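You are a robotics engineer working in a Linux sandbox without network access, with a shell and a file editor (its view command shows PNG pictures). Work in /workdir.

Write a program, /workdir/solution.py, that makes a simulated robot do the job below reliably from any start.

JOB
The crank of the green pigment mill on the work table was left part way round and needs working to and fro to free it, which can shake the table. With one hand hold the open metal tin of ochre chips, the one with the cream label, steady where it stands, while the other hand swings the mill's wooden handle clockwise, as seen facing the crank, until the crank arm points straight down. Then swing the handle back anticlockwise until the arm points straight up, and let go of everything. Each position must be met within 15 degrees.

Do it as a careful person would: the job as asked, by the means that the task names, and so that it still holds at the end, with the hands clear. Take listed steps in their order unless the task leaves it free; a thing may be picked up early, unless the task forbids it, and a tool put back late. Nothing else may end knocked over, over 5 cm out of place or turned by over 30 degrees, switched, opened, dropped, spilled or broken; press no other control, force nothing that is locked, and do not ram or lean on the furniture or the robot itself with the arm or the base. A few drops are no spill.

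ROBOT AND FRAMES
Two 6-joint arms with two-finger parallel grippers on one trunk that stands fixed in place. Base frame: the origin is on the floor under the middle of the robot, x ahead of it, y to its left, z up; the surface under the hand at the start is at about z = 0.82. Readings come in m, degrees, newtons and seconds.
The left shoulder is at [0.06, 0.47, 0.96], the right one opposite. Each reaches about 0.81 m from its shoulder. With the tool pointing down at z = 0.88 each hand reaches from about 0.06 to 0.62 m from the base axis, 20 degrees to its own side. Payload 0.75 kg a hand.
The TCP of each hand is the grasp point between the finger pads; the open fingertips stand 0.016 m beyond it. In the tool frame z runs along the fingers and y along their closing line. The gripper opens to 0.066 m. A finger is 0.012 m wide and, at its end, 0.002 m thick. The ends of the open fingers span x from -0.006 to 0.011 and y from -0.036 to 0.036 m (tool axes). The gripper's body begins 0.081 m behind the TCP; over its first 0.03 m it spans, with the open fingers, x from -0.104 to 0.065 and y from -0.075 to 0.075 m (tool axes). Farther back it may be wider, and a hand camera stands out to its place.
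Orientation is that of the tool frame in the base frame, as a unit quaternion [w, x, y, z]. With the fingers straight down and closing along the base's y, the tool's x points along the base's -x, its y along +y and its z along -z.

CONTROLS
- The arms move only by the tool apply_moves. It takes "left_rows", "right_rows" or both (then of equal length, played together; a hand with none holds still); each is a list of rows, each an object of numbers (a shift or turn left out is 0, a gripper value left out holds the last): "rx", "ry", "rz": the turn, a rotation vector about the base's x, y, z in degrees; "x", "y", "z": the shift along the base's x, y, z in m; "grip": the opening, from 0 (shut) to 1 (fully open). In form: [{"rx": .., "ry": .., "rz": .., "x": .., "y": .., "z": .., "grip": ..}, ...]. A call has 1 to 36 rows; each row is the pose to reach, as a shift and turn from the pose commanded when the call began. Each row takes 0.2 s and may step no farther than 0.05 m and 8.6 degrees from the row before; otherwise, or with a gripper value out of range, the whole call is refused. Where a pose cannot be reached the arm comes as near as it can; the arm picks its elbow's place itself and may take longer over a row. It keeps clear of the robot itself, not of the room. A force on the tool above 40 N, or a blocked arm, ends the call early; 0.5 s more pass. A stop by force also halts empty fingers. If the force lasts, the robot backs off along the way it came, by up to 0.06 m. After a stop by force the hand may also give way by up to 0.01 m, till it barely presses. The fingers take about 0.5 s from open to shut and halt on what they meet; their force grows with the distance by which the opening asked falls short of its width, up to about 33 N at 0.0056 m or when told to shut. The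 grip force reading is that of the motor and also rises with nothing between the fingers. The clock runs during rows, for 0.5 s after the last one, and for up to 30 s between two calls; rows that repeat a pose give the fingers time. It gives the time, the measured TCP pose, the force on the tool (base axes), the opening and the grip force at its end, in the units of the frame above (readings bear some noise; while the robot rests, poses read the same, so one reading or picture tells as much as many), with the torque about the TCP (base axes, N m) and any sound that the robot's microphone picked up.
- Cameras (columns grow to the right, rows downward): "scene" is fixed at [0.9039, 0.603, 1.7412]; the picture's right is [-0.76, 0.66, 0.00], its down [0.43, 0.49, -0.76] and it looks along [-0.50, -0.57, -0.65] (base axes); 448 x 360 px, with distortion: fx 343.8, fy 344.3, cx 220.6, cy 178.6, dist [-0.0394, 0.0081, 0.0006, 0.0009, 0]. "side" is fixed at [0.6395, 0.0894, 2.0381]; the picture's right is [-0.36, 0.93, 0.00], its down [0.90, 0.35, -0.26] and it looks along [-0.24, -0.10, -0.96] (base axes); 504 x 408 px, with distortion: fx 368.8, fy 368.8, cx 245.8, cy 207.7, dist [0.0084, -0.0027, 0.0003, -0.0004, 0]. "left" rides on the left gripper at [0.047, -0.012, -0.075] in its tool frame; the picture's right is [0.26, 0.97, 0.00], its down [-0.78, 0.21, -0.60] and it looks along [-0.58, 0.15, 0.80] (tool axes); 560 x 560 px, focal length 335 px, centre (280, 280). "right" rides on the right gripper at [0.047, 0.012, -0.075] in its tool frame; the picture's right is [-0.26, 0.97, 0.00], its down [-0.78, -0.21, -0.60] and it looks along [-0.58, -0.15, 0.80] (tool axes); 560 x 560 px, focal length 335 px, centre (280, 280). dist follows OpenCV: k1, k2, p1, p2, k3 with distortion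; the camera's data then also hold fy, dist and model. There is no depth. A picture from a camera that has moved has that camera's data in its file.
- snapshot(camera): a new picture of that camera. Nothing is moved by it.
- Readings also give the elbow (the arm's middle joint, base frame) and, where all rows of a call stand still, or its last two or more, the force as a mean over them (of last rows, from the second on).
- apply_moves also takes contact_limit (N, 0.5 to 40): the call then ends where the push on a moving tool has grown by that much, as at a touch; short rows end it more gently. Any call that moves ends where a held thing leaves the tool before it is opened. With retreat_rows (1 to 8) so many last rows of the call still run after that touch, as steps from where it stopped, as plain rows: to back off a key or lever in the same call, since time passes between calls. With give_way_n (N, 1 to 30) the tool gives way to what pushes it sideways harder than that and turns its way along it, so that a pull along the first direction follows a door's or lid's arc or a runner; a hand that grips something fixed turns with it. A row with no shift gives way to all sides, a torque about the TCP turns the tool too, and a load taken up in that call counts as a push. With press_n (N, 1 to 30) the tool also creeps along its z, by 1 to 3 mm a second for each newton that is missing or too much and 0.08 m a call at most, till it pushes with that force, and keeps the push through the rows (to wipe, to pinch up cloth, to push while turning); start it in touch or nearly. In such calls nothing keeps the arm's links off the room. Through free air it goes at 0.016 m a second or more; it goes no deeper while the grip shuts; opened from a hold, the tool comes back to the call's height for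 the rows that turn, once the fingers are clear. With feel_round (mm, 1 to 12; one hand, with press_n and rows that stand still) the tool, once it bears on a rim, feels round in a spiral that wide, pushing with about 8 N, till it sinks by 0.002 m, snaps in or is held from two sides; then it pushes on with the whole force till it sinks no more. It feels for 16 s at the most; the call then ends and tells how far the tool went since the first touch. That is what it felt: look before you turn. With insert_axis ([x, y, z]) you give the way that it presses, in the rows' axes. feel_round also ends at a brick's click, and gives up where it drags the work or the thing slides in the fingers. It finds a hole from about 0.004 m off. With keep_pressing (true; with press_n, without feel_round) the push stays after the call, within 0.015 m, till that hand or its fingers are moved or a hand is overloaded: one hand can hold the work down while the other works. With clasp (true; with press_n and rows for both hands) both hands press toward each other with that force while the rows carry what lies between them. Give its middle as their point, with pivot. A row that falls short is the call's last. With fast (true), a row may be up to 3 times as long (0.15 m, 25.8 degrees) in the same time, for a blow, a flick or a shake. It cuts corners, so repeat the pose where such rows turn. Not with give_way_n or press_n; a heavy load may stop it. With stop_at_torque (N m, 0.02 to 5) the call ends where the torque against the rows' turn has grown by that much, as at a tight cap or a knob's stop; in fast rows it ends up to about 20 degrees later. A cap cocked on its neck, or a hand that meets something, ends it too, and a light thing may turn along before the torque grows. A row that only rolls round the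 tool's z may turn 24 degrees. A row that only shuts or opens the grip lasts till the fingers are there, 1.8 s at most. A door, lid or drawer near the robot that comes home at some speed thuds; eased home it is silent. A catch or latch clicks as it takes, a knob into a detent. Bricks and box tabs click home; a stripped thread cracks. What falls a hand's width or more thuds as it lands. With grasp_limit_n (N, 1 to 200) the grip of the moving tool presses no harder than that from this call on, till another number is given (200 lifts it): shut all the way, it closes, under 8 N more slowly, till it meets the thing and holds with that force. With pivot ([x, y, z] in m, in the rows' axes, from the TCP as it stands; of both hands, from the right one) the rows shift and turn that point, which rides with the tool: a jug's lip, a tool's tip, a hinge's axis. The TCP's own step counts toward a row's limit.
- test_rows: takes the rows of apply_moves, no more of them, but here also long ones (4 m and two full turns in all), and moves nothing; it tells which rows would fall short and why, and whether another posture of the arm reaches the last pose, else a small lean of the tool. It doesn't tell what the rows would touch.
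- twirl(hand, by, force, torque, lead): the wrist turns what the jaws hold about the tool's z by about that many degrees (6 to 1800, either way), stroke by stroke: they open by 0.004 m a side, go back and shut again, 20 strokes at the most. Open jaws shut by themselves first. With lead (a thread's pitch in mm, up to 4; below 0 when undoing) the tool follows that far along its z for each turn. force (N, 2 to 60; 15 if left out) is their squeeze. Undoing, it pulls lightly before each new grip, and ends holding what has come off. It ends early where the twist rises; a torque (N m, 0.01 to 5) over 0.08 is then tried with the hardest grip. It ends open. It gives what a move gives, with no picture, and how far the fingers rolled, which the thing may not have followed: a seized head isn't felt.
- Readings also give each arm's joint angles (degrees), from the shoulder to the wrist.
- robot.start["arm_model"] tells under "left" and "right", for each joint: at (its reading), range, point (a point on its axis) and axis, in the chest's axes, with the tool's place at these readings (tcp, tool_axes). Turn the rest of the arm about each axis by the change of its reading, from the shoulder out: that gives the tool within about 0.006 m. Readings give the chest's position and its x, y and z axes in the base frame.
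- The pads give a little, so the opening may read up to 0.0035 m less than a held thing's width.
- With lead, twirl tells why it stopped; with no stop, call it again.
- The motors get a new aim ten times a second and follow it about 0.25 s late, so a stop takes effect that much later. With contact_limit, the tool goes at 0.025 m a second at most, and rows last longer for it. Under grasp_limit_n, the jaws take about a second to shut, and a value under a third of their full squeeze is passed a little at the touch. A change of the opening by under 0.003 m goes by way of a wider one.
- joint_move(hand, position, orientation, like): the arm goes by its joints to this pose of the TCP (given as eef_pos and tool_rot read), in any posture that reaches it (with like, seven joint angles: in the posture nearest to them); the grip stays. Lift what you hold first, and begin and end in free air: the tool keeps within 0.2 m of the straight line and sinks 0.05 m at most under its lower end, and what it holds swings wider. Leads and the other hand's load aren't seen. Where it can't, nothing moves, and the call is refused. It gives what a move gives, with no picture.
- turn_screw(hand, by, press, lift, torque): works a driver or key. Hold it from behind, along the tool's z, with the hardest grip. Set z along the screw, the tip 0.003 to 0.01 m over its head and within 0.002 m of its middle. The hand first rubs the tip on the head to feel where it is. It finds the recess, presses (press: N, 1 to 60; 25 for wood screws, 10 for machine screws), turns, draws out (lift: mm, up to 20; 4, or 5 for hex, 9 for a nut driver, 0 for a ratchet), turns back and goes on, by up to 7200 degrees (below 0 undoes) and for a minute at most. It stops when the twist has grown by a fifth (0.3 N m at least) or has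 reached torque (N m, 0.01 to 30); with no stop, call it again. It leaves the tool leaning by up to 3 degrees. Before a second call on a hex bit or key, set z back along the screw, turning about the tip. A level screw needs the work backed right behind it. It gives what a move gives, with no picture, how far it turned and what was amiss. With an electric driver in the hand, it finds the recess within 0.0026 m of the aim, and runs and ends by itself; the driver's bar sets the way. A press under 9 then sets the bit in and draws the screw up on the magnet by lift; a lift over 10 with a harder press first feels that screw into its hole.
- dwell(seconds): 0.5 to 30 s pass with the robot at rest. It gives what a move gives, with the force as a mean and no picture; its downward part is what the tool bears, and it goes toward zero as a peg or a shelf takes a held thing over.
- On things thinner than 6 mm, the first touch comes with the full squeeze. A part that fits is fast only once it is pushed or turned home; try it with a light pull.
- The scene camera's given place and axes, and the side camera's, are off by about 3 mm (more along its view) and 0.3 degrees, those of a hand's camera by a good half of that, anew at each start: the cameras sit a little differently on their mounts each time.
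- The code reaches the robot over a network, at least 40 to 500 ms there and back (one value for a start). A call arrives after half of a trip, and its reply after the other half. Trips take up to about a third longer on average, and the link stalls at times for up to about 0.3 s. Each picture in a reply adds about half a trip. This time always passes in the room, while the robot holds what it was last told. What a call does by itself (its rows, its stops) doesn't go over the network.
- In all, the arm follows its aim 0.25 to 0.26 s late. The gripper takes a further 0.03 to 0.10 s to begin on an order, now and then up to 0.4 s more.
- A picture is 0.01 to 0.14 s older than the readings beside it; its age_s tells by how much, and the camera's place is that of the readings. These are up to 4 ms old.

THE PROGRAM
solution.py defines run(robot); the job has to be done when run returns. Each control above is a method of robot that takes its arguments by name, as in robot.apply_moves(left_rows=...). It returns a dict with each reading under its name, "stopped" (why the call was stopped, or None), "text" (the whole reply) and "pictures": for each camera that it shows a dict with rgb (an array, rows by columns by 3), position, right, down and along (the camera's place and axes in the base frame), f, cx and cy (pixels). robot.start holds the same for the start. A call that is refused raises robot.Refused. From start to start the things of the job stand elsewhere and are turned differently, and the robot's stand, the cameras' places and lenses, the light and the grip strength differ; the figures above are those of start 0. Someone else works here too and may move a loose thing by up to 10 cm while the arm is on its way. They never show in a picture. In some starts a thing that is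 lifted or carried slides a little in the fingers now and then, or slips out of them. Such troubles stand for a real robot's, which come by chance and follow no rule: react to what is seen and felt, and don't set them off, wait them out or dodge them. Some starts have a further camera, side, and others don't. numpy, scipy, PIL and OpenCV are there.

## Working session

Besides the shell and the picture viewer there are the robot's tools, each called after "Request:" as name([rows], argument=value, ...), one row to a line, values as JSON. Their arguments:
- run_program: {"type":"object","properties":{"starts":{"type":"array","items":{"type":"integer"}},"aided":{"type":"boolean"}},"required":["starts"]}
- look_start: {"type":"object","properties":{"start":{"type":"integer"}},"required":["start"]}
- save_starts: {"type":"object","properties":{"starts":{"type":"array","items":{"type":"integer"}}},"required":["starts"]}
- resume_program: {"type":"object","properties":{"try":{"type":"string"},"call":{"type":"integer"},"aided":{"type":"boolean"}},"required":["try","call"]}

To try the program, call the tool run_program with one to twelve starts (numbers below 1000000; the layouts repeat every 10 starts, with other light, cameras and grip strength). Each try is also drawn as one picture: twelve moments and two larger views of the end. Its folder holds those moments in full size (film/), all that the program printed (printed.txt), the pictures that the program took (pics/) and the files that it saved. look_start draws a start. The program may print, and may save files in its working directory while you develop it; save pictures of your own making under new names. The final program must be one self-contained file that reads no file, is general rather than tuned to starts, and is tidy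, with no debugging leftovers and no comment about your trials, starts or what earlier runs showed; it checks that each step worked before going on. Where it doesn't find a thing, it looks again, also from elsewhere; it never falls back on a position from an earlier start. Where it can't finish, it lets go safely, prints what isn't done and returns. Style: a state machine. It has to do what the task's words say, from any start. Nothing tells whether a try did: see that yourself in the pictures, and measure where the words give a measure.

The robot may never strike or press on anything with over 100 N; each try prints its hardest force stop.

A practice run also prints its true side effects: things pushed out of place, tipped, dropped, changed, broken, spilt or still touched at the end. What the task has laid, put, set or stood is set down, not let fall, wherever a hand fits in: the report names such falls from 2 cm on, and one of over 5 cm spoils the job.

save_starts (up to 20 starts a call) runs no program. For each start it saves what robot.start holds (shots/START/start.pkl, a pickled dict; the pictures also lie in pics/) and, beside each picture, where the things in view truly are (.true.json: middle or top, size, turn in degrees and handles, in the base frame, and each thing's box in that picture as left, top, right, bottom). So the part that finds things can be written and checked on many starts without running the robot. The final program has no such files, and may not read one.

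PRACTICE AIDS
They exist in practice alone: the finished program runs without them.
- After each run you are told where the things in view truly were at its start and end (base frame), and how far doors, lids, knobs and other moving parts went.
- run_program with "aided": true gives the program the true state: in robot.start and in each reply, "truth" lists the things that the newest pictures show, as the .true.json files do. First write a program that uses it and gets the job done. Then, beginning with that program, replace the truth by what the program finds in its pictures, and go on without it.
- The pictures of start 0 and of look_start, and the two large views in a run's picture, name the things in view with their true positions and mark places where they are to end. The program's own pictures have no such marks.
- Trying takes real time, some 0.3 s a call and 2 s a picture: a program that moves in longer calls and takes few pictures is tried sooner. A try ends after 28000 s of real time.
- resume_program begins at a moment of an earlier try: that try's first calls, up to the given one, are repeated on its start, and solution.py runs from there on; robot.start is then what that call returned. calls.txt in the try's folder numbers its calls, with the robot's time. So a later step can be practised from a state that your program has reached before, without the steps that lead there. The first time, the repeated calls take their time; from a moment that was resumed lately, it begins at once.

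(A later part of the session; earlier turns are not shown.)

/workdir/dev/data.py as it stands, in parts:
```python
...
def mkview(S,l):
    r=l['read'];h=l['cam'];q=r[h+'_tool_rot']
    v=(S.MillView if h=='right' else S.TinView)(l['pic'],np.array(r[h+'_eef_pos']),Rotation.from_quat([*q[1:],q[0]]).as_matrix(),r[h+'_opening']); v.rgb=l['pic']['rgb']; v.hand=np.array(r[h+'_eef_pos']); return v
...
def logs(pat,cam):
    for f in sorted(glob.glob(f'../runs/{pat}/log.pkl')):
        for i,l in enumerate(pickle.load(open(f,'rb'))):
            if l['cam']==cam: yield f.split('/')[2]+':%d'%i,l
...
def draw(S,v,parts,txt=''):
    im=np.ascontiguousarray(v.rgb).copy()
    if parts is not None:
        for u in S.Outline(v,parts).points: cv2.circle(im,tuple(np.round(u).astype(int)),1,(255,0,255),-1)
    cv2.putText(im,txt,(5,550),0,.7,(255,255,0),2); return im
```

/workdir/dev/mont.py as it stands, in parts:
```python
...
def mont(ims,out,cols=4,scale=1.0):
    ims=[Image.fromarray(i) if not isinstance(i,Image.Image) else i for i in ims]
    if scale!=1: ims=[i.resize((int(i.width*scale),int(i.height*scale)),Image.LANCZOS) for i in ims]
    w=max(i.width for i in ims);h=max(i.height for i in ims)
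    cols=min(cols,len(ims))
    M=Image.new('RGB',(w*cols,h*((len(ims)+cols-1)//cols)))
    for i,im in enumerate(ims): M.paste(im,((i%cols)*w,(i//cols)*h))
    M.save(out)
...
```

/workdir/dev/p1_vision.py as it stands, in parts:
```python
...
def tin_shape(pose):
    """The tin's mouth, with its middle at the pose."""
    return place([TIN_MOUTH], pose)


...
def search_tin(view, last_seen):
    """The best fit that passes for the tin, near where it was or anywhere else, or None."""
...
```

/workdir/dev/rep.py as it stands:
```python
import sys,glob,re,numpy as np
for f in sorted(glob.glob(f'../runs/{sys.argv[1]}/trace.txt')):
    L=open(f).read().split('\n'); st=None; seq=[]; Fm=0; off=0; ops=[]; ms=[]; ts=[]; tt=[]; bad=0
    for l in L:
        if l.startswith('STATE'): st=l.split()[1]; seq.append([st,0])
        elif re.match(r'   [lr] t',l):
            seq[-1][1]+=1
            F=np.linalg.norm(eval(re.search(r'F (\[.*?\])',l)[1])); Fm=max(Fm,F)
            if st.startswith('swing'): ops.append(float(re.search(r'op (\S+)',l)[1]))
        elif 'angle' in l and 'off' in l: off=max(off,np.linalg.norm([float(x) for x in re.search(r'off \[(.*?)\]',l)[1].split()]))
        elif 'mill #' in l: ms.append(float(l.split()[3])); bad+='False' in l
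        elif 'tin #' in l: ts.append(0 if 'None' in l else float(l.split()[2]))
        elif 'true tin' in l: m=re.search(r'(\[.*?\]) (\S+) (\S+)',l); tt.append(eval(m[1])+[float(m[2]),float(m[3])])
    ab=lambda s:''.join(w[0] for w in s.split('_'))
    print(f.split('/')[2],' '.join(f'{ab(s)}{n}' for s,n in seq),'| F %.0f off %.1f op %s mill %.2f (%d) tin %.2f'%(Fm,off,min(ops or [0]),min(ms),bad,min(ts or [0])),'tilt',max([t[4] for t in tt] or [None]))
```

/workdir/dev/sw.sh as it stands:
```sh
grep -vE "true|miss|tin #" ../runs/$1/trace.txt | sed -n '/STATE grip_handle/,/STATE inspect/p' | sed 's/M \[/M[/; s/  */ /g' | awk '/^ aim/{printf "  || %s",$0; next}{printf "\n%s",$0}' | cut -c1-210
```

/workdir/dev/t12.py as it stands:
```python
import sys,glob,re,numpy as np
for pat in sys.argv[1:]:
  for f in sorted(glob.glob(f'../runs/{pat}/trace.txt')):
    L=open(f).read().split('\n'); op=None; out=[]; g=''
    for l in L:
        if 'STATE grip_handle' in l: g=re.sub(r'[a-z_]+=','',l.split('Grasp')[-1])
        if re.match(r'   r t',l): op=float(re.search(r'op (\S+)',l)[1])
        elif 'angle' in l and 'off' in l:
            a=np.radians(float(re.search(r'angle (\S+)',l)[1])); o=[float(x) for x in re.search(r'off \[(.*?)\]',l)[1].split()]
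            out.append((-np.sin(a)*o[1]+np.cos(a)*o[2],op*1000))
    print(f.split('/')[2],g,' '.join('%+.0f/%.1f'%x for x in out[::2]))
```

```bash
cd /workdir/dev; python3 rep.py '015*'; python3 t12.py '015*'; grep -c MOVED ../runs/015*/trace.txt; for s in 015_start6 015_start9 015_start109; do echo; echo == $s; bash sw.sh $s | sed 's/M\[[^]]*\]//' | sed -n '/swing_up/,$p'; done; cat ../runs/015_start9/printed.txt
```

```text
015_start100 fm1 cg1 ss5 ft1 hot3 pt2 luwh3 gh3 sd7 su9 ic3 f4 | F 20 off 5.2 op 0.0228 mill 0.71 (0) tin 0.72 tilt 1.0
015_start102 fm1 cg1 ss5 ft1 hot3 pt3 luwh3 gh3 sd6 su8 ic3 f4 | F 25 off 3.6 op 0.0225 mill 0.73 (0) tin 0.00 tilt 2.0
015_start104 fm1 cg1 ss5 ft1 hot3 pt3 luwh3 gh2 sd6 su8 ic3 f4 | F 24 off 7.4 op 0.0222 mill 0.73 (0) tin 0.74 tilt 1.0
015_start109 fm1 cg1 ss5 ft1 hot3 pt3 luwh3 gh3 sd7 su9 ic3 f4 | F 28 off 5.4 op 0.0227 mill 0.73 (0) tin 0.80 tilt 0.0
015_start119 fm1 cg1 ss5 ft1 hot3 pt3 luwh3 gh3 sd7 su9 ic3 f4 | F 29 off 6.2 op 0.0227 mill 0.64 (0) tin 0.81 tilt 1.0
015_start6 fm1 cg1 ss6 ft1 hot4 pt3 luwh3 gh2 sd6 su10 ic3 f4 | F 39 off 9.2 op 0.0194 mill 0.67 (1) tin 0.73 tilt 0.0
015_start8 fm1 cg1 ss5 ft1 hot3 pt2 luwh3 gh2 sd6 su8 ic3 f4 | F 38 off 6.0 op 0.0228 mill 0.71 (0) tin 0.79 tilt 2.0
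015_start9 fm1 cg1 ss5 ft1 hot3 pt2 luwh3 gh3 sd7 su9 ic3 f4 | F 28 off 5.3 op 0.0224 mill 0.76 (0) tin 0.70 tilt 0.0
015_start100 (25, -0.09, 18) +1/22.8 -0/22.8 +2/22.8 +3/22.8 +2/22.8 +3/22.8 +2/22.8 +2/22.8 +2/22.8
015_start102 (25, -0.09, 18) -2/22.5 -3/22.5 -3/22.5 -3/22.5 -4/22.5 -3/22.5 -1/22.5 -1/22.5
015_start104 (27, -0.09, 0) +1/22.6 +0/22.6 +4/22.2 +7/22.2 +4/22.4 +1/22.4 +1/22.4 +2/22.2
015_start109 (17, -0.1, 18) -4/22.7 -5/22.7 -2/22.7 -2/22.7 -2/22.7 -1/22.7 -2/22.7 -1/22.7 -1/22.7 -2/22.7
015_start119 (17, -0.1, 18) -3/22.7 -4/22.7 -3/22.7 -0/22.7 -0/22.7 +1/22.7 +0/22.7 -1/22.7 +1/22.7
015_start6 (25, -0.09, 18) +0/22.6 -0/22.3 +1/22.0 +3/21.2 +3/20.9 +3/20.6 +3/20.6 +5/20.3 +8/19.4 +9/19.4
015_start8 (25, -0.09, 18) -3/22.8 -5/22.8 -4/22.8 -3/22.8 -3/22.8 -4/22.8 -3/22.8 -2/22.8
015_start9 (17, -0.1, 18) -3/22.4 -4/22.4 -2/22.4 -0/22.4 -0/22.4 -0/22.4 -2/22.4 -2/22.8 -1/22.4 -0/22.4
../runs/015_start100/trace.txt:2
../runs/015_start102/trace.txt:2
../runs/015_start104/trace.txt:2
../runs/015_start109/trace.txt:2
../runs/015_start119/trace.txt:2
../runs/015_start6/trace.txt:2
../runs/015_start8/trace.txt:2
../runs/015_start9/trace.txt:2

== 015_start6
STATE swing_up  ||  aim 174.6 angle 178.0 off [ 1.6 0. -2.7] [174.7]
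 r t 66.7 p [0.7442, -0.2441, 0.9174] F [-12.4, -4.8, 1.4]  op 0.0209 33.1 q [ 25 52 0 55 -66 29 66]   ||  aim 150.6 angle 157.0 off [ 1.3 -0.9 -2.7] [154.5]
 r t 68.4 p [0.7442, -0.2704, 0.9359] F [-19.8, -7.5, 2.0]  op 0.0206 33.4 q [ 26 52 0 53 -74 39 51]   ||  aim 126.6 angle 134.0 off [ 1. -2.3 -1.7] [131.6]
 r t 70.1 p [0.7446, -0.2868, 0.9625] F [-36.2, -15.3, -0.1]  op 0.0206 33.1 q [ 27 54 0 51 -83 48 36]   ||  aim 102.6 angle 111.0 off [ 1.3 -2.7 -0.9] [109.7]
 r t 71.2 p [0.7447, -0.2887, 0.9674] F [-5.6, -2.4, 0.1]  op 0.0206 32.6 q [ 27 54 0 50 -85 49 33]   ||  aim 102.6 angle 107.0 off [ 1.3 -2.9 -1. ] [106.2]  ||  aim 107.0 angle 107.0 off [
 r t 73.2 p [0.7449, -0.2918, 0.998] F [-28.7, -14.5, 0.2]  op 0.0203 32.8 q [ 28 55 0 49 -95 54 20]   ||  aim 83.0 angle 85.0 off [ 1.5 -3.5 0.6] [84.5]
 r t 74.9 p [0.7449, -0.2839, 1.0284] F [-18.5, -12.2, 0.2]  op 0.0203 32.9 q [ 28 56 0 49 -108 56 6]   ||  aim 59.0 angle 62.5 off [ 1.6 -4.4 2.7] [62.5]
 r t 76.6 p [0.7453, -0.2636, 1.0542] F [-28.9, -16.1, 2.3]  op 0.02 33.4 q [ 28 56 0 49 -121 56 -8]   ||  aim 35.0 angle 39.5 off [ 2.1 -3.8 5.2] [39.6]
 r t 78.3 p [0.7452, -0.241, 1.069] F [27.2, 9.6, 1.6]  op 0.0194 33.2 q [ 28 56 0 50 -135 55 -20]   ||  aim 11.0 angle 21.0 off [ 2.2 -2.7 7.9] [21.5]
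 r t 79.7 p [0.7452, -0.2198, 1.0741] F [5.3, -0.1, 4.5]  op 0.0194 32.5 q [ 28 56 0 51 -143 52 -29]   ||  aim -3.7 angle 6.0 off [ 2.4 -1. 8.6] [6.6]
 r t 80.8 p [0.7451, -0.2105, 1.0747] F [20.9, 7.8, 4.2]  op 0.0194 32.9 q [ 28 56 0 51 -146 51 -32]   ||  aim -9.7 angle 0.0 off [2.4 0.3 8.9] [0.3]
STATE inspect_crank

== 015_start9
STATE swing_up  ||  aim 181.6 angle 179.5 off [2.8 0.5 0.4] [180.4]
 r t 73.4 p [0.7335, -0.2086, 0.9266] F [11.1, 8.4, 0.9]  op 0.0224 32.9 q [ 28 51 0 62 -101 27 103]   ||  aim 157.6 angle 164.5 off [ 2.5 0. -0.5] [164.4]
 r t 75.3 p [0.734, -0.2335, 0.9413] F [7.8, 4.3, 0.9]  op 0.0224 33.1 q [ 28 51 0 62 -100 34 79]   ||  aim 133.6 angle 143.0 off [1.6 0.5 0.2] [142.5]
 r t 77.2 p [0.7341, -0.2491, 0.9595] F [4.2, 3.0, 0.2]  op 0.0228 33.7 q [ 28 50 0 62 -104 40 59]   ||  aim 109.6 angle 125.0 off [1.2 0.8 0.2] [124.0]
 r t 79.1 p [0.7341, -0.2588, 0.9865] F [-16.0, -6.3, 0.1]  op 0.0224 32.4 q [ 29 50 0 61 -108 46 39]   ||  aim 85.6 angle 103.5 off [1.5 1.7 0.5] [102.5]
 r t 81.3 p [0.7333, -0.2576, 1.0175] F [-5.0, -0.9, -0.3]  op 0.0228 32.8 q [ 29 50 0 60 -115 51 20]   ||  aim 85.6 angle 79.5 off [ 2.1 2. -0.4] [79.5]  ||  aim 79.5 angle 79.5 off [ 2.1 
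 r t 83.2 p [0.7316, -0.246, 1.0431] F [-21.4, -9.2, 1.0]  op 0.0224 32.8 q [ 29 50 0 60 -124 52 3]   ||  aim 55.5 angle 58.0 off [ 2.4 1.7 -0.9] [58.6]
 r t 85.1 p [0.7296, -0.2228, 1.0652] F [-22.8, -13.1, -2.2]  op 0.0224 32.5 q [ 30 50 0 59 -133 52 -14]   ||  aim 31.5 angle 33.5 off [ 3.2 0.6 -0.9] [34.6]
 r t 87.1 p [0.7274, -0.1951, 1.0756] F [-12.2, -9.8, -1.2]  op 0.0224 33.3 q [ 30 50 0 59 -142 49 -31]   ||  aim 8.1 angle 11.5 off [ 3.7 0.3 -0.3] [12.5]
 r t 88.8 p [0.7266, -0.1809, 1.0766] F [-11.6, -8.3, 0.0]  op 0.0224 33.4 q [ 30 51 0 58 -145 47 -40]   ||  aim -3.4 angle 1.0 off [ 4. 0.3 -0. ] [1.9]
STATE inspect_crank

== 015_start109
STATE swing_up  ||  aim 185.1 angle 179.5 off [2.5 0.4 2.1] [182.5]
 r t 76.9 p [0.7419, -0.2078, 0.9289] F [7.4, 3.8, 0.8]  op 0.0227 21.2 q [ 28 53 0 59 -98 25 102]   ||  aim 161.1 angle 163.5 off [1.8 0.7 1. ] [165.5]
 r t 78.8 p [0.7426, -0.2294, 0.9407] F [19.5, 11.7, 0.5]  op 0.0227 20.8 q [ 28 52 0 59 -97 32 78]   ||  aim 137.1 angle 145.0 off [1.3 0.7 1.2] [145.7]
 r t 80.7 p [0.7426, -0.2466, 0.9593] F [1.5, 2.7, -0.8]  op 0.0227 21.4 q [ 28 52 0 59 -100 39 57]   ||  aim 113.1 angle 125.5 off [0.7 0.9 0.9] [125.8]
 r t 82.5 p [0.7425, -0.2564, 0.9851] F [-15.7, -5.5, 0.1]  op 0.0227 21.3 q [ 28 52 0 58 -105 44 38]   ||  aim 89.1 angle 104.0 off [0.9 1.6 0.4] [104.5]
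 r t 84.8 p [0.7423, -0.2547, 1.0203] F [-9.8, -4.7, 0.6]  op 0.0227 21.2 q [ 29 52 0 56 -112 48 18]   ||  aim 89.1 angle 76.5 off [ 2.4 1.4 -0.5] [77.4]  ||  aim 76.5 angle 76.5 off [ 2.4 1.
 r t 86.8 p [0.741, -0.2419, 1.0449] F [-22.5, -13.6, 0.4]  op 0.023 21.2 q [ 29 52 0 55 -120 50 1]   ||  aim 52.5 angle 55.5 off [ 3.3 1.4 -0.7] [55.9]
 r t 88.7 p [0.7387, -0.2192, 1.0648] F [-16.4, -10.7, -0.1]  op 0.0227 20.9 q [ 30 52 0 54 -129 49 -16]   ||  aim 28.5 angle 32.5 off [ 3.7 0.8 -0.9] [32.3]
 r t 90.5 p [0.7369, -0.1914, 1.0734] F [-18.1, -11.2, -0.4]  op 0.0227 21.1 q [ 30 53 0 53 -137 47 -33]   ||  aim 5.8 angle 10.5 off [ 4.6 0.8 -1.7] [9.8]
 r t 92.0 p [0.7361, -0.1782, 1.0736] F [-24.1, -15.1, -0.5]  op 0.0227 20.9 q [ 30 54 0 52 -141 45 -40]   ||  aim -4.8 angle 0.5 off [ 4.9 0.6 -2.2] [-0.6]
STATE inspect_crank
Done.
```

```bash
cd /workdir/dev; grep -nE "STATE|tin #|miss|true tin" ../runs/015_start102/trace.txt; cat t9.py; cat t10.py; cat mont.py
```

```text
1:STATE find_mill
7:STATE choose_grasp
11:STATE survey_swing
27:STATE find_tin
29:     true tin [0.347, 0.208, 0.862] -97.0 0 [0.82, 0.905]
30:     tin #7 0.79 [364.  225.1 891.5] [ 1.  -0.1]
31:STATE hover_over_tin
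34:     true tin [0.347, 0.208, 0.862] -97.0 0 [0.82, 0.905]
35:     tin #8 0.82 [354.3 215.8 900.3] [ 3.5 -0.7]
36:     miss [  5.6 -14.   52.9] (0.007, 0.006, 0.012) False
38:     true tin [0.347, 0.208, 0.862] -97.0 0 [0.82, 0.905]
39:     tin #9 0.81 [353.6 212.4 901.2] [ 3.1 -2.2]
40:     miss [-1.7 -5.1  2.7] (0.007, 0.006, 0.012) True
41:STATE pinch_tin
43:     true tin [0.347, 0.208, 0.862] -97.0 0 [0.82, 0.905]
44:     tin #10 0.89 [351.5 208.1 901.8] [ 3.  -1.3]
45:     miss [ 0.9 -3.7 -0.8] (0.018, 0.014, 0.04) True
46:     miss [ 0.9 -3.7 -0.8] (0.003, 0.002, 0.006) False
48:     true tin [0.347, 0.208, 0.862] -97.0 0 [0.82, 0.905]
49:     tin #11 0.88 [351.5 208.3 902. ] [ 3.1 -1.4]
50:     miss [ 0.2 -0.4 -2.9] (0.018, 0.014, 0.04) True
51:     miss [ 0.2 -0.4 -2.9] (0.003, 0.002, 0.006) True
53:     true tin [0.343, 0.206, 0.864] -95.0 2 [0.819, 0.908]
54:     tin #12 None
55:     true tin [0.343, 0.206, 0.864] -95.0 2 [0.819, 0.908]
56:     tin #13 0.55 [346.2 204.2 902.7] [2.8 0. ]
57:     miss [ 0.4 -5.3 -5.7] (0.014, 0.009, 0.015) True
58:STATE line_up_with_handle
68:     true tin [0.343, 0.206, 0.864] -95.0 2 [0.819, 0.908]
69:     tin #17 0.71 [345.5 203.6 904.6] [ 3.3 -0.6]
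70:     miss [ 0.7 -6.  -7.2] (0.014, 0.009, 0.015) True
71:STATE grip_handle Grasp(slant=25, depth=-0.09, lead=18)
79:STATE swing_down
93:     true tin [0.343, 0.206, 0.864] -95.0 2 [0.819, 0.908]
94:     tin #20 0.83 [346.  203.6 905. ] [ 3.3 -2.1]
95:     miss [ 0.4 -5.4 -7.1] (0.014, 0.009, 0.015) True
96:STATE swing_up
114:STATE inspect_crank
120:STATE finish
import sys,numpy as np,cv2
import p1_vision as S
from data import *
from scipy.spatial.transform import Rotation
ims=[];last=None;run=None
for n,l in logs(sys.argv[1],'left'):
    v=mkview(S,l)
    if v.hand[2]>1.1: last=None
    f=S.search_tin(v,last)
    op=l['read']['left_opening']
    q=l['read']['left_tool_rot'];R=Rotation.from_quat([*q[1:],q[0]]).as_matrix()
    if f is not None: last=f.pose
    if op<0.01 or f is None or f.score<.7:
        print(n,op,None if f is None else ('%.2f'%f.score,((f.pose[:3]-v.hand)@R*1000).round(1),f.pose[3:5].round(1),np.median(v.colours(S.tin_shape(f.pose))[0],axis=0).round()))
        if n.split(':')[0]!=run:
            run=n.split(':')[0]
            im=draw(S,v,None if f is None else S.tin_shape(f.pose),n)
            cs,_=cv2.findContours(v.fingers,cv2.RETR_LIST,cv2.CHAIN_APPROX_SIMPLE); cv2.drawContours(im,cs,-1,(0,255,0),1); ims.append(im)
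mont(ims,'../pics/a.png',3 if len(ims)<7 else 4,0.7)
import sys,numpy as np,cv2,itertools
import p1_vision as S
from data import *
T=[];F=[]
for n,l in itertools.chain(shots('left'),logs('00[789]*','left')):
    v=mkview(S,l)
    if v.hand[2]<1.0: continue
    t=[t for t in l['read'].get('truth',[]) if t['name']=='ochre tin']
    fits=[S.refine(v,S.tin_shape,g,S.TIN_SPREAD,S.TIN_REACHES) for g in S.rim_guesses(v,0.905)]
    good=[f for f in fits if t and np.linalg.norm(f.pose[:2]-t[0]['centre'][:2])<0.05]
    bad=[f for f in fits if not any(f is g for g in good)]
    g=[f.score for f in good if S.is_tin(v,f)]
    if t: T.append((round(max(g or [0]),2),n))
    F+= [(round(f.score,2),bool(S.is_tin(v,f._replace(score=1))),n) for f in bad if f.score>0.4]
print(sorted(T)[:14]); print(sorted(F)[::-1][:10]); print([f for f in sorted(F)[::-1] if f[1]][:10])
import sys,glob
from PIL import Image
def mont(ims,out,cols=4,scale=1.0):
    ims=[Image.fromarray(i) if not isinstance(i,Image.Image) else i for i in ims]
    if scale!=1: ims=[i.resize((int(i.width*scale),int(i.height*scale)),Image.LANCZOS) for i in ims]
    w=max(i.width for i in ims);h=max(i.height for i in ims)
    cols=min(cols,len(ims))
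    M=Image.new('RGB',(w*cols,h*((len(ims)+cols-1)//cols)))
    for i,im in enumerate(ims): M.paste(im,((i%cols)*w,(i//cols)*h))
    M.save(out)
if __name__=='__main__':
    mont([Image.open(f) for f in sys.argv[4:]],sys.argv[1],int(sys.argv[2]),float(sys.argv[3]))
```

```bash
cd /workdir/dev; export OMP_NUM_THREADS=1; cat data.py; cat > t13.py <<'EOF'
import sys,numpy as np,cv2
import p1_vision as S
from data import *
ims=[];last=None
for n,l in logs(sys.argv[1],'left'):
    v=mkview(S,l)
    if v.hand[2]>1.1: last=None
    f=S.search_tin(v,last)
    if f is not None: last=f.pose
    if int(n.split(':')[1]) in map(int,sys.argv[2:]):
        ims.append(np.array(l['pic']['rgb'],np.uint8))
        im=draw(S,v,None if f is None else S.tin_shape(f.pose),n)
        cs,_=cv2.findContours(v.fingers,cv2.RETR_LIST,cv2.CHAIN_APPROX_SIMPLE); cv2.drawContours(im,cs,-1,(0,255,0),1); ims.append(im)
mont(ims[::2]+ims[1::2],'../pics/a.png',len(ims)//2,0.9)
EOF
python3 t13.py 015_start102 11 12 13 20
```

```text
import pickle,glob,json,numpy as np,cv2
from scipy.spatial.transform import Rotation
from mont import mont
def mkview(S,l):
    r=l['read'];h=l['cam'];q=r[h+'_tool_rot']
    v=(S.MillView if h=='right' else S.TinView)(l['pic'],np.array(r[h+'_eef_pos']),Rotation.from_quat([*q[1:],q[0]]).as_matrix(),r[h+'_opening']); v.rgb=l['pic']['rgb']; v.hand=np.array(r[h+'_eef_pos']); return v
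def shots(cam):
    for f in sorted(glob.glob('../shots/*/start.pkl')):
        d=pickle.load(open(f,'rb')); d['truth']=json.load(open(f.replace('start.pkl',f'pics/000_{cam}.true.json')))['things']
        yield f.split('/')[2],dict(cam=cam,pic=d['pictures'][cam],read=d,tag='start')
def logs(pat,cam):
    for f in sorted(glob.glob(f'../runs/{pat}/log.pkl')):
        for i,l in enumerate(pickle.load(open(f,'rb'))):
            if l['cam']==cam: yield f.split('/')[2]+':%d'%i,l
def truth(l,n): return [t for t in l['read']['truth'] if t['name']==n][0]
def draw(S,v,parts,txt=''):
    im=np.ascontiguousarray(v.rgb).copy()
    if parts is not None:
        for u in S.Outline(v,parts).points: cv2.circle(im,tuple(np.round(u).astype(int)),1,(255,0,255),-1)
    cv2.putText(im,txt,(5,550),0,.7,(255,255,0),2); return im
```

View /workdir/pics/a.png

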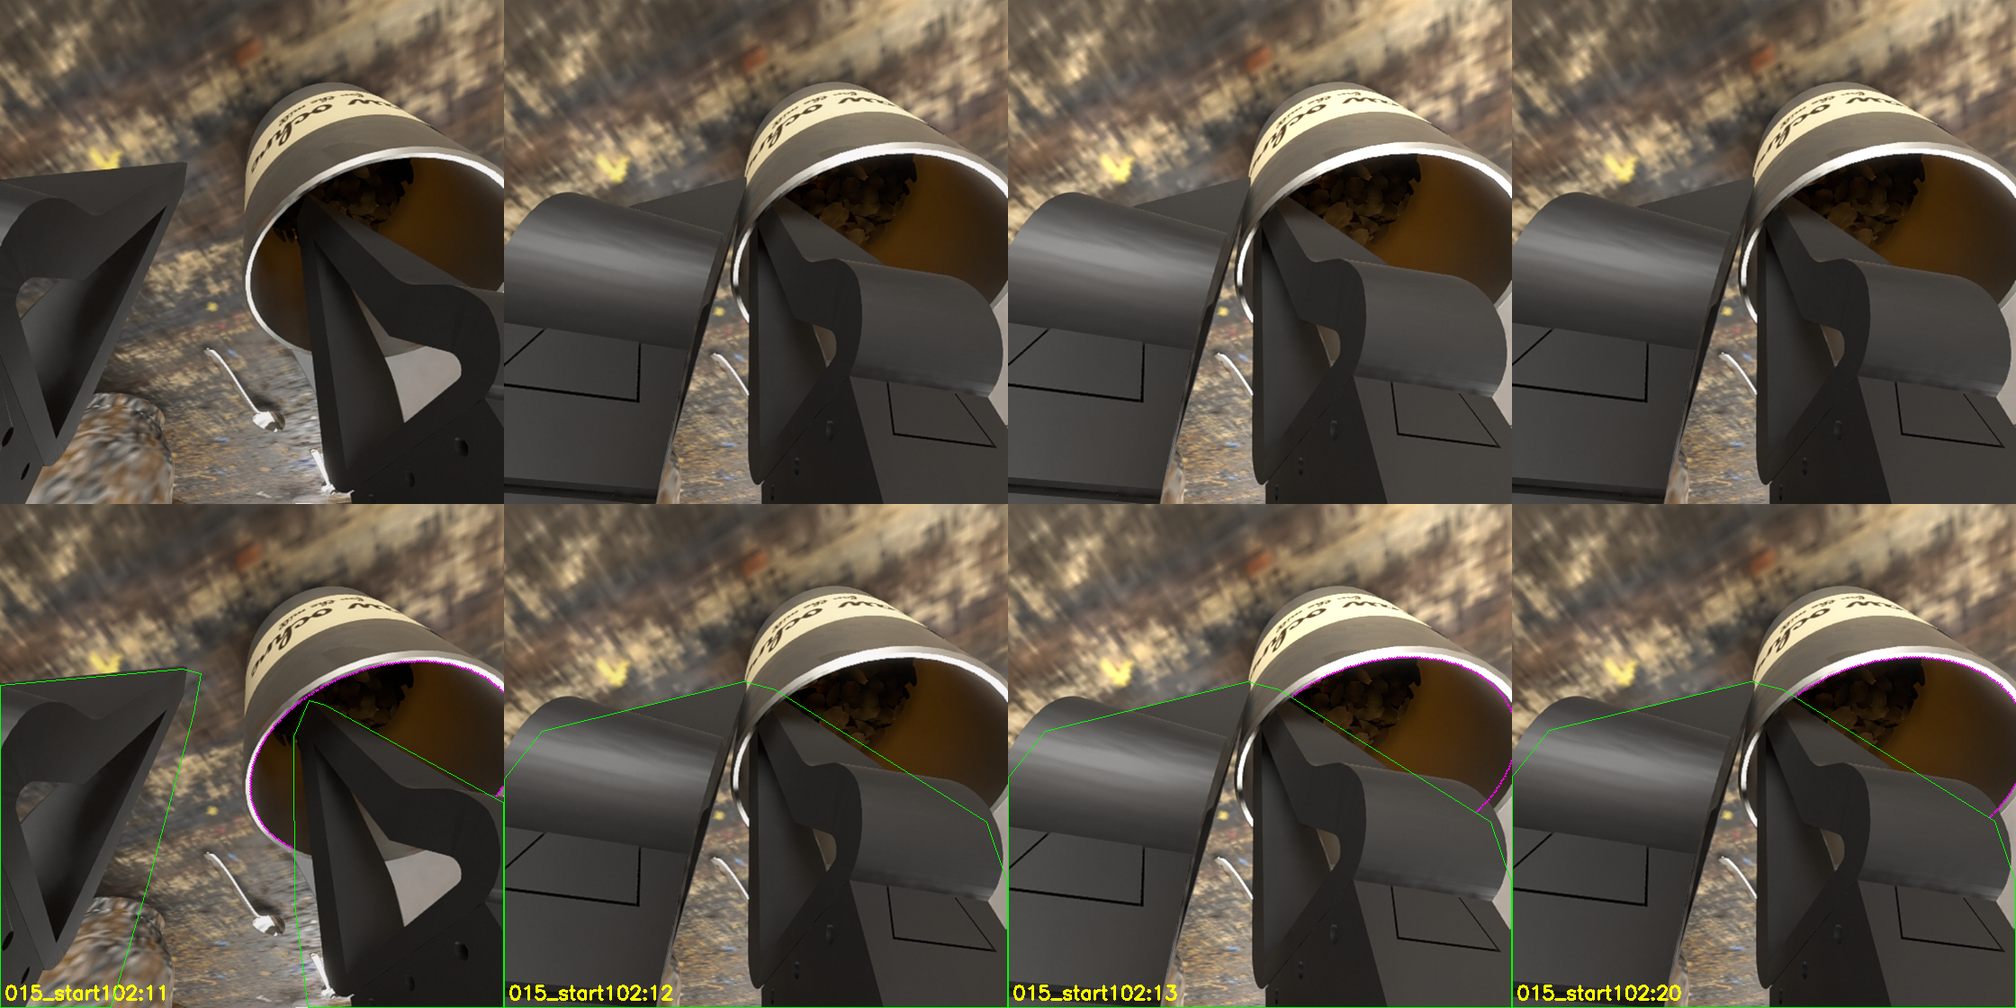

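```bash
cd /workdir/dev; cat > t14.py <<'EOF'
import sys,glob,re,numpy as np
B=[];A=[]
for pat in sys.argv[1:]:
  for f in sorted(glob.glob(f'../runs/{pat}/trace.txt')):
    L=open(f).read().split('\n'); b=None;a=[];op=None;tt=[]
    for l in L:
        if re.match(r'   l t',l) and not a: op=re.search(r'op (\S+ \S+)',l)[1]; F=re.search(r'F (\[.*?\])',l)[1]
        if 'miss' in l:
            m=[float(x) for x in re.search(r'\[(.*?)\]',l)[1].split()]
            if '(0.003' in l: b=m
            if '(0.014' in l: a.append(m)
        if 'true tin' in l: tt.append(l.split('true tin')[1])
    print(f.split('/')[2],b,a[0],a[-1],op,F,*(tt[:1]+tt[-1:])); B.append(b);A.append(a[-1])
print(np.mean(B,0),np.std(B,0),np.mean(A,0),np.std(A,0))
EOF
python3 t14.py '011*' '013*' '014*' '015*'
```

```text
011_start100 [0.8, 0.6, -2.7] [-0.5, -2.8, -6.8] [-0.2, -3.0, -6.9] 0.0032 27.0 [0.1, 0.7, 2.9]
011_start101 [0.2, 0.7, -1.2] [-1.2, -0.7, -5.0] [-0.3, -3.9, -9.2] 0.0028 27.7 [4.1, -1.6, 5.9]
011_start102 [-2.4, -0.9, -3.9] [0.3, -6.2, -6.3] [-0.3, -5.6, -6.8] 0.0025 33.0 [-3.8, 3.5, 1.8]
011_start103 [0.6, 1.8, -0.1] [-0.9, -1.3, -0.9] [-0.8, -1.3, -1.0] 0.0027 33.3 [2.2, -1.7, 6.0]
011_start104 [-0.4, 1.2, 1.2] [1.5, -3.1, -2.9] [1.7, -2.8, -2.4] 0.0023 33.3 [1.2, -1.1, 6.3]
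011_start105 [-2.7, 0.1, -1.7] [-1.8, -3.6, -4.7] [-1.3, -3.8, -5.0] 0.0026 20.1 [-5.0, 3.5, 1.5]
011_start106 [1.3, 1.0, 3.8] [2.7, -0.1, 0.1] [2.3, 1.0, 2.6] 0.0037 31.8 [1.8, -2.2, 5.9]
011_start107 [-2.0, -0.1, -2.2] [-0.9, -0.9, -4.6] [-0.6, -0.8, -4.4] 0.0024 32.7 [-2.9, 1.6, 5.6]
011_start108 [-1.2, -0.0, -0.7] [-0.6, -2.8, -4.1] [-0.7, -2.6, -3.7] 0.0026 31.0 [1.4, -0.3, 7.9]
011_start109 [-2.7, -0.5, -4.2] [-1.3, -1.0, -6.1] [-0.9, -0.5, -4.9] 0.0038 20.8 [-4.6, 2.3, 2.0]
011_start116 [-0.7, -0.3, -3.6] [0.2, -0.4, -4.1] [-0.1, -0.6, -4.1] 0.0038 32.8 [-6.7, 7.1, 1.4]
011_start119 [2.3, -1.9, -0.7] [-3.5, -0.8, -5.8] [-3.0, -1.1, -5.6] 0.0038 21.1 [1.8, -1.0, 6.3]
013_start103 [0.9, 1.7, -1.4] [-0.3, -2.8, -4.3] [-0.2, -2.8, -4.3] 0.0029 32.6 [3.1, -1.8, 6.4]  [0.342, 0.292, 0.862] 70.0 0 [0.82, 0.905]  [0.34, 0.289, 0.863] 69.0 0 [0.82, 0.905]
013_start107 [-2.1, -1.5, -2.7] [-1.1, -1.8, -7.5] [-1.2, -1.9, -7.9] 0.0024 32.9 [1.1, -2.1, 4.9]  [0.328, 0.161, 0.862] -152.0 0 [0.82, 0.905]  [0.329, 0.164, 0.863] -150.0 2 [0.82, 0.907]
013_start109 [-0.5, -0.4, -4.3] [-2.1, -0.3, -5.6] [-1.9, -0.8, -6.4] 0.0038 21.1 [2.2, -0.8, 3.0]  [0.368, 0.271, 0.862] -91.0 0 [0.82, 0.905]  [0.368, 0.271, 0.863] -92.0 1 [0.82, 0.906]
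013_start119 [-1.2, -0.1, -5.0] [-1.7, -1.6, -8.8] [-2.0, -1.9, -9.7] 0.0038 21.4 [3.4, -2.6, 4.1]  [0.368, 0.271, 0.862] -91.0 0 [0.82, 0.905]  [0.368, 0.271, 0.863] -91.0 2 [0.82, 0.907]
013_start4 [-0.8, -1.4, -3.1] [0.3, -4.5, -10.3] [0.2, -4.0, -9.8] 0.0024 33.1 [1.7, -2.2, 3.7]  [0.285, 0.183, 0.862] 98.0 0 [0.82, 0.905]  [0.284, 0.185, 0.864] 101.0 3 [0.819, 0.909]
013_start6 [1.9, 0.3, 4.5] [-0.5, -1.4, 2.3] [-0.6, -1.2, 2.5] 0.0035 33.4 [1.6, -3.4, 8.0]  [0.397, 0.154, 0.862] 173.0 0 [0.82, 0.905]  [0.397, 0.151, 0.863] 170.0 0 [0.82, 0.905]
014_start100 [-1.1, 1.4, -0.6] [-0.1, -3.4, -5.3] [-0.4, -3.7, -6.4] 0.0025 27.2 [-0.5, 0.9, 2.6]  [0.343, 0.271, 0.862] 39.0 0 [0.82, 0.905]  [0.34, 0.269, 0.864] 41.0 2 [0.819, 0.908]
014_start102 [-0.2, -0.4, -3.1] [0.1, -4.6, -5.4] [0.3, -4.8, -5.5] 0.003 32.6 [-2.7, 3.2, 2.5]  [0.347, 0.208, 0.862] -97.0 0 [0.82, 0.905]  [0.344, 0.205, 0.864] -96.0 2 [0.82, 0.908]
014_start104 [-0.6, 1.3, -2.6] [1.4, -3.8, -5.7] [1.6, -3.2, -5.2] 0.0027 33.0 [-2.9, 4.6, 2.3]  [0.285, 0.183, 0.862] 98.0 0 [0.82, 0.905]  [0.28, 0.182, 0.863] 102.0 0 [0.82, 0.905]
014_start109 [-0.5, 0.7, -3.7] [-2.0, -1.0, -6.4] [-2.4, -1.0, -6.2] 0.0038 21.3 [1.0, 0.3, 3.4]  [0.368, 0.271, 0.862] -91.0 0 [0.82, 0.905]  [0.368, 0.271, 0.863] -92.0 0 [0.82, 0.906]
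014_start119 [-0.8, -0.7, -4.9] [-2.0, -1.1, -7.9] [-2.2, -1.9, -8.9] 0.0038 20.9 [3.8, -3.0, 1.6]  [0.368, 0.271, 0.862] -91.0 0 [0.82, 0.905]  [0.369, 0.271, 0.863] -93.0 2 [0.82, 0.907]
014_start6 [1.0, -0.6, -0.3] [-0.1, -1.5, -3.7] [-0.2, -1.5, -3.3] 0.0038 33.4 [0.2, 0.7, 4.2]  [0.397, 0.154, 0.862] 173.0 0 [0.82, 0.905]  [0.396, 0.153, 0.863] 173.0 0 [0.82, 0.905]
014_start8 [-0.6, -0.3, -3.3] [-0.9, -3.3, -7.1] [-1.3, -4.2, -8.4] 0.0027 21.4 [-2.7, 0.3, 2.6]  [0.384, 0.25, 0.862] 94.0 0 [0.82, 0.905]  [0.384, 0.25, 0.864] 93.0 2 [0.819, 0.908]
014_start9 [-0.6, -0.1, -2.9] [1.9, -1.9, -5.5] [1.8, -1.6, -5.3] 0.0033 33.0 [-4.0, 2.2, 0.7]  [0.368, 0.271, 0.862] -91.0 0 [0.82, 0.905]  [0.365, 0.271, 0.863] -87.0 1 [0.82, 0.907]
015_start100 [-1.6, 1.0, -0.4] [-1.8, -2.9, -5.4] [-2.0, -2.8, -5.4] 0.0025 27.1 [-0.4, -0.1, 2.9]  [0.343, 0.271, 0.862] 39.0 0 [0.82, 0.905]  [0.34, 0.269, 0.863] 41.0 1 [0.82, 0.906]
015_start102 [0.2, -0.4, -2.9] [0.4, -5.3, -5.7] [0.4, -5.4, -7.1] 0.0027 32.9 [-3.5, 3.3, 3.4]  [0.347, 0.208, 0.862] -97.0 0 [0.82, 0.905]  [0.343, 0.206, 0.864] -95.0 2 [0.819, 0.908]
015_start104 [-0.7, 0.2, -3.4] [1.9, -3.0, -4.9] [2.2, -2.9, -4.8] 0.0023 32.9 [0.3, -2.6, 4.4]  [0.285, 0.183, 0.862] 98.0 0 [0.82, 0.905]  [0.28, 0.183, 0.863] 101.0 1 [0.82, 0.906]
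015_start109 [-0.3, -1.3, -3.8] [-1.9, 0.3, -4.4] [-1.6, 0.2, -4.0] 0.0038 21.3 [0.8, 0.4, 6.0]  [0.368, 0.271, 0.862] -91.0 0 [0.82, 0.905]  [0.369, 0.271, 0.863] -90.0 0 [0.82, 0.905]
015_start119 [0.6, -0.1, -3.0] [-2.3, -0.4, -5.0] [-2.2, -0.7, -5.5] 0.0038 20.9 [1.9, -1.5, 4.4]  [0.368, 0.271, 0.862] -91.0 0 [0.82, 0.905]  [0.369, 0.27, 0.863] -94.0 1 [0.82, 0.906]
015_start6 [0.5, 0.9, -1.1] [-0.1, -1.5, -4.5] [-0.1, -1.6, -4.8] 0.0038 33.4 [-5.0, 5.7, 2.5]  [0.397, 0.154, 0.862] 173.0 0 [0.82, 0.905]  [0.396, 0.152, 0.863] 173.0 0 [0.82, 0.905]
015_start8 [0.5, -0.6, -2.5] [-0.5, -3.6, -7.4] [-0.6, -3.5, -7.1] 0.0027 20.7 [1.3, -2.0, 6.9]  [0.384, 0.25, 0.862] 94.0 0 [0.82, 0.905]  [0.384, 0.249, 0.864] 93.0 2 [0.819, 0.908]
015_start9 [1.6, -1.6, -0.2] [1.3, -0.9, -3.2] [1.4, -0.9, -3.2] 0.0036 33.6 [-1.5, 2.4, 3.7]  [0.368, 0.271, 0.862] -91.0 0 [0.82, 0.905]  [0.367, 0.271, 0.863] -89.0 0 [0.82, 0.906]
[-0.33235294 -0.00882353 -1.96176471] [1.24468767 0.94786685 2.14050773] [-0.44705882 -2.26764706 -5.23823529] [1.34169237 1.56857383 2.79463927]
```

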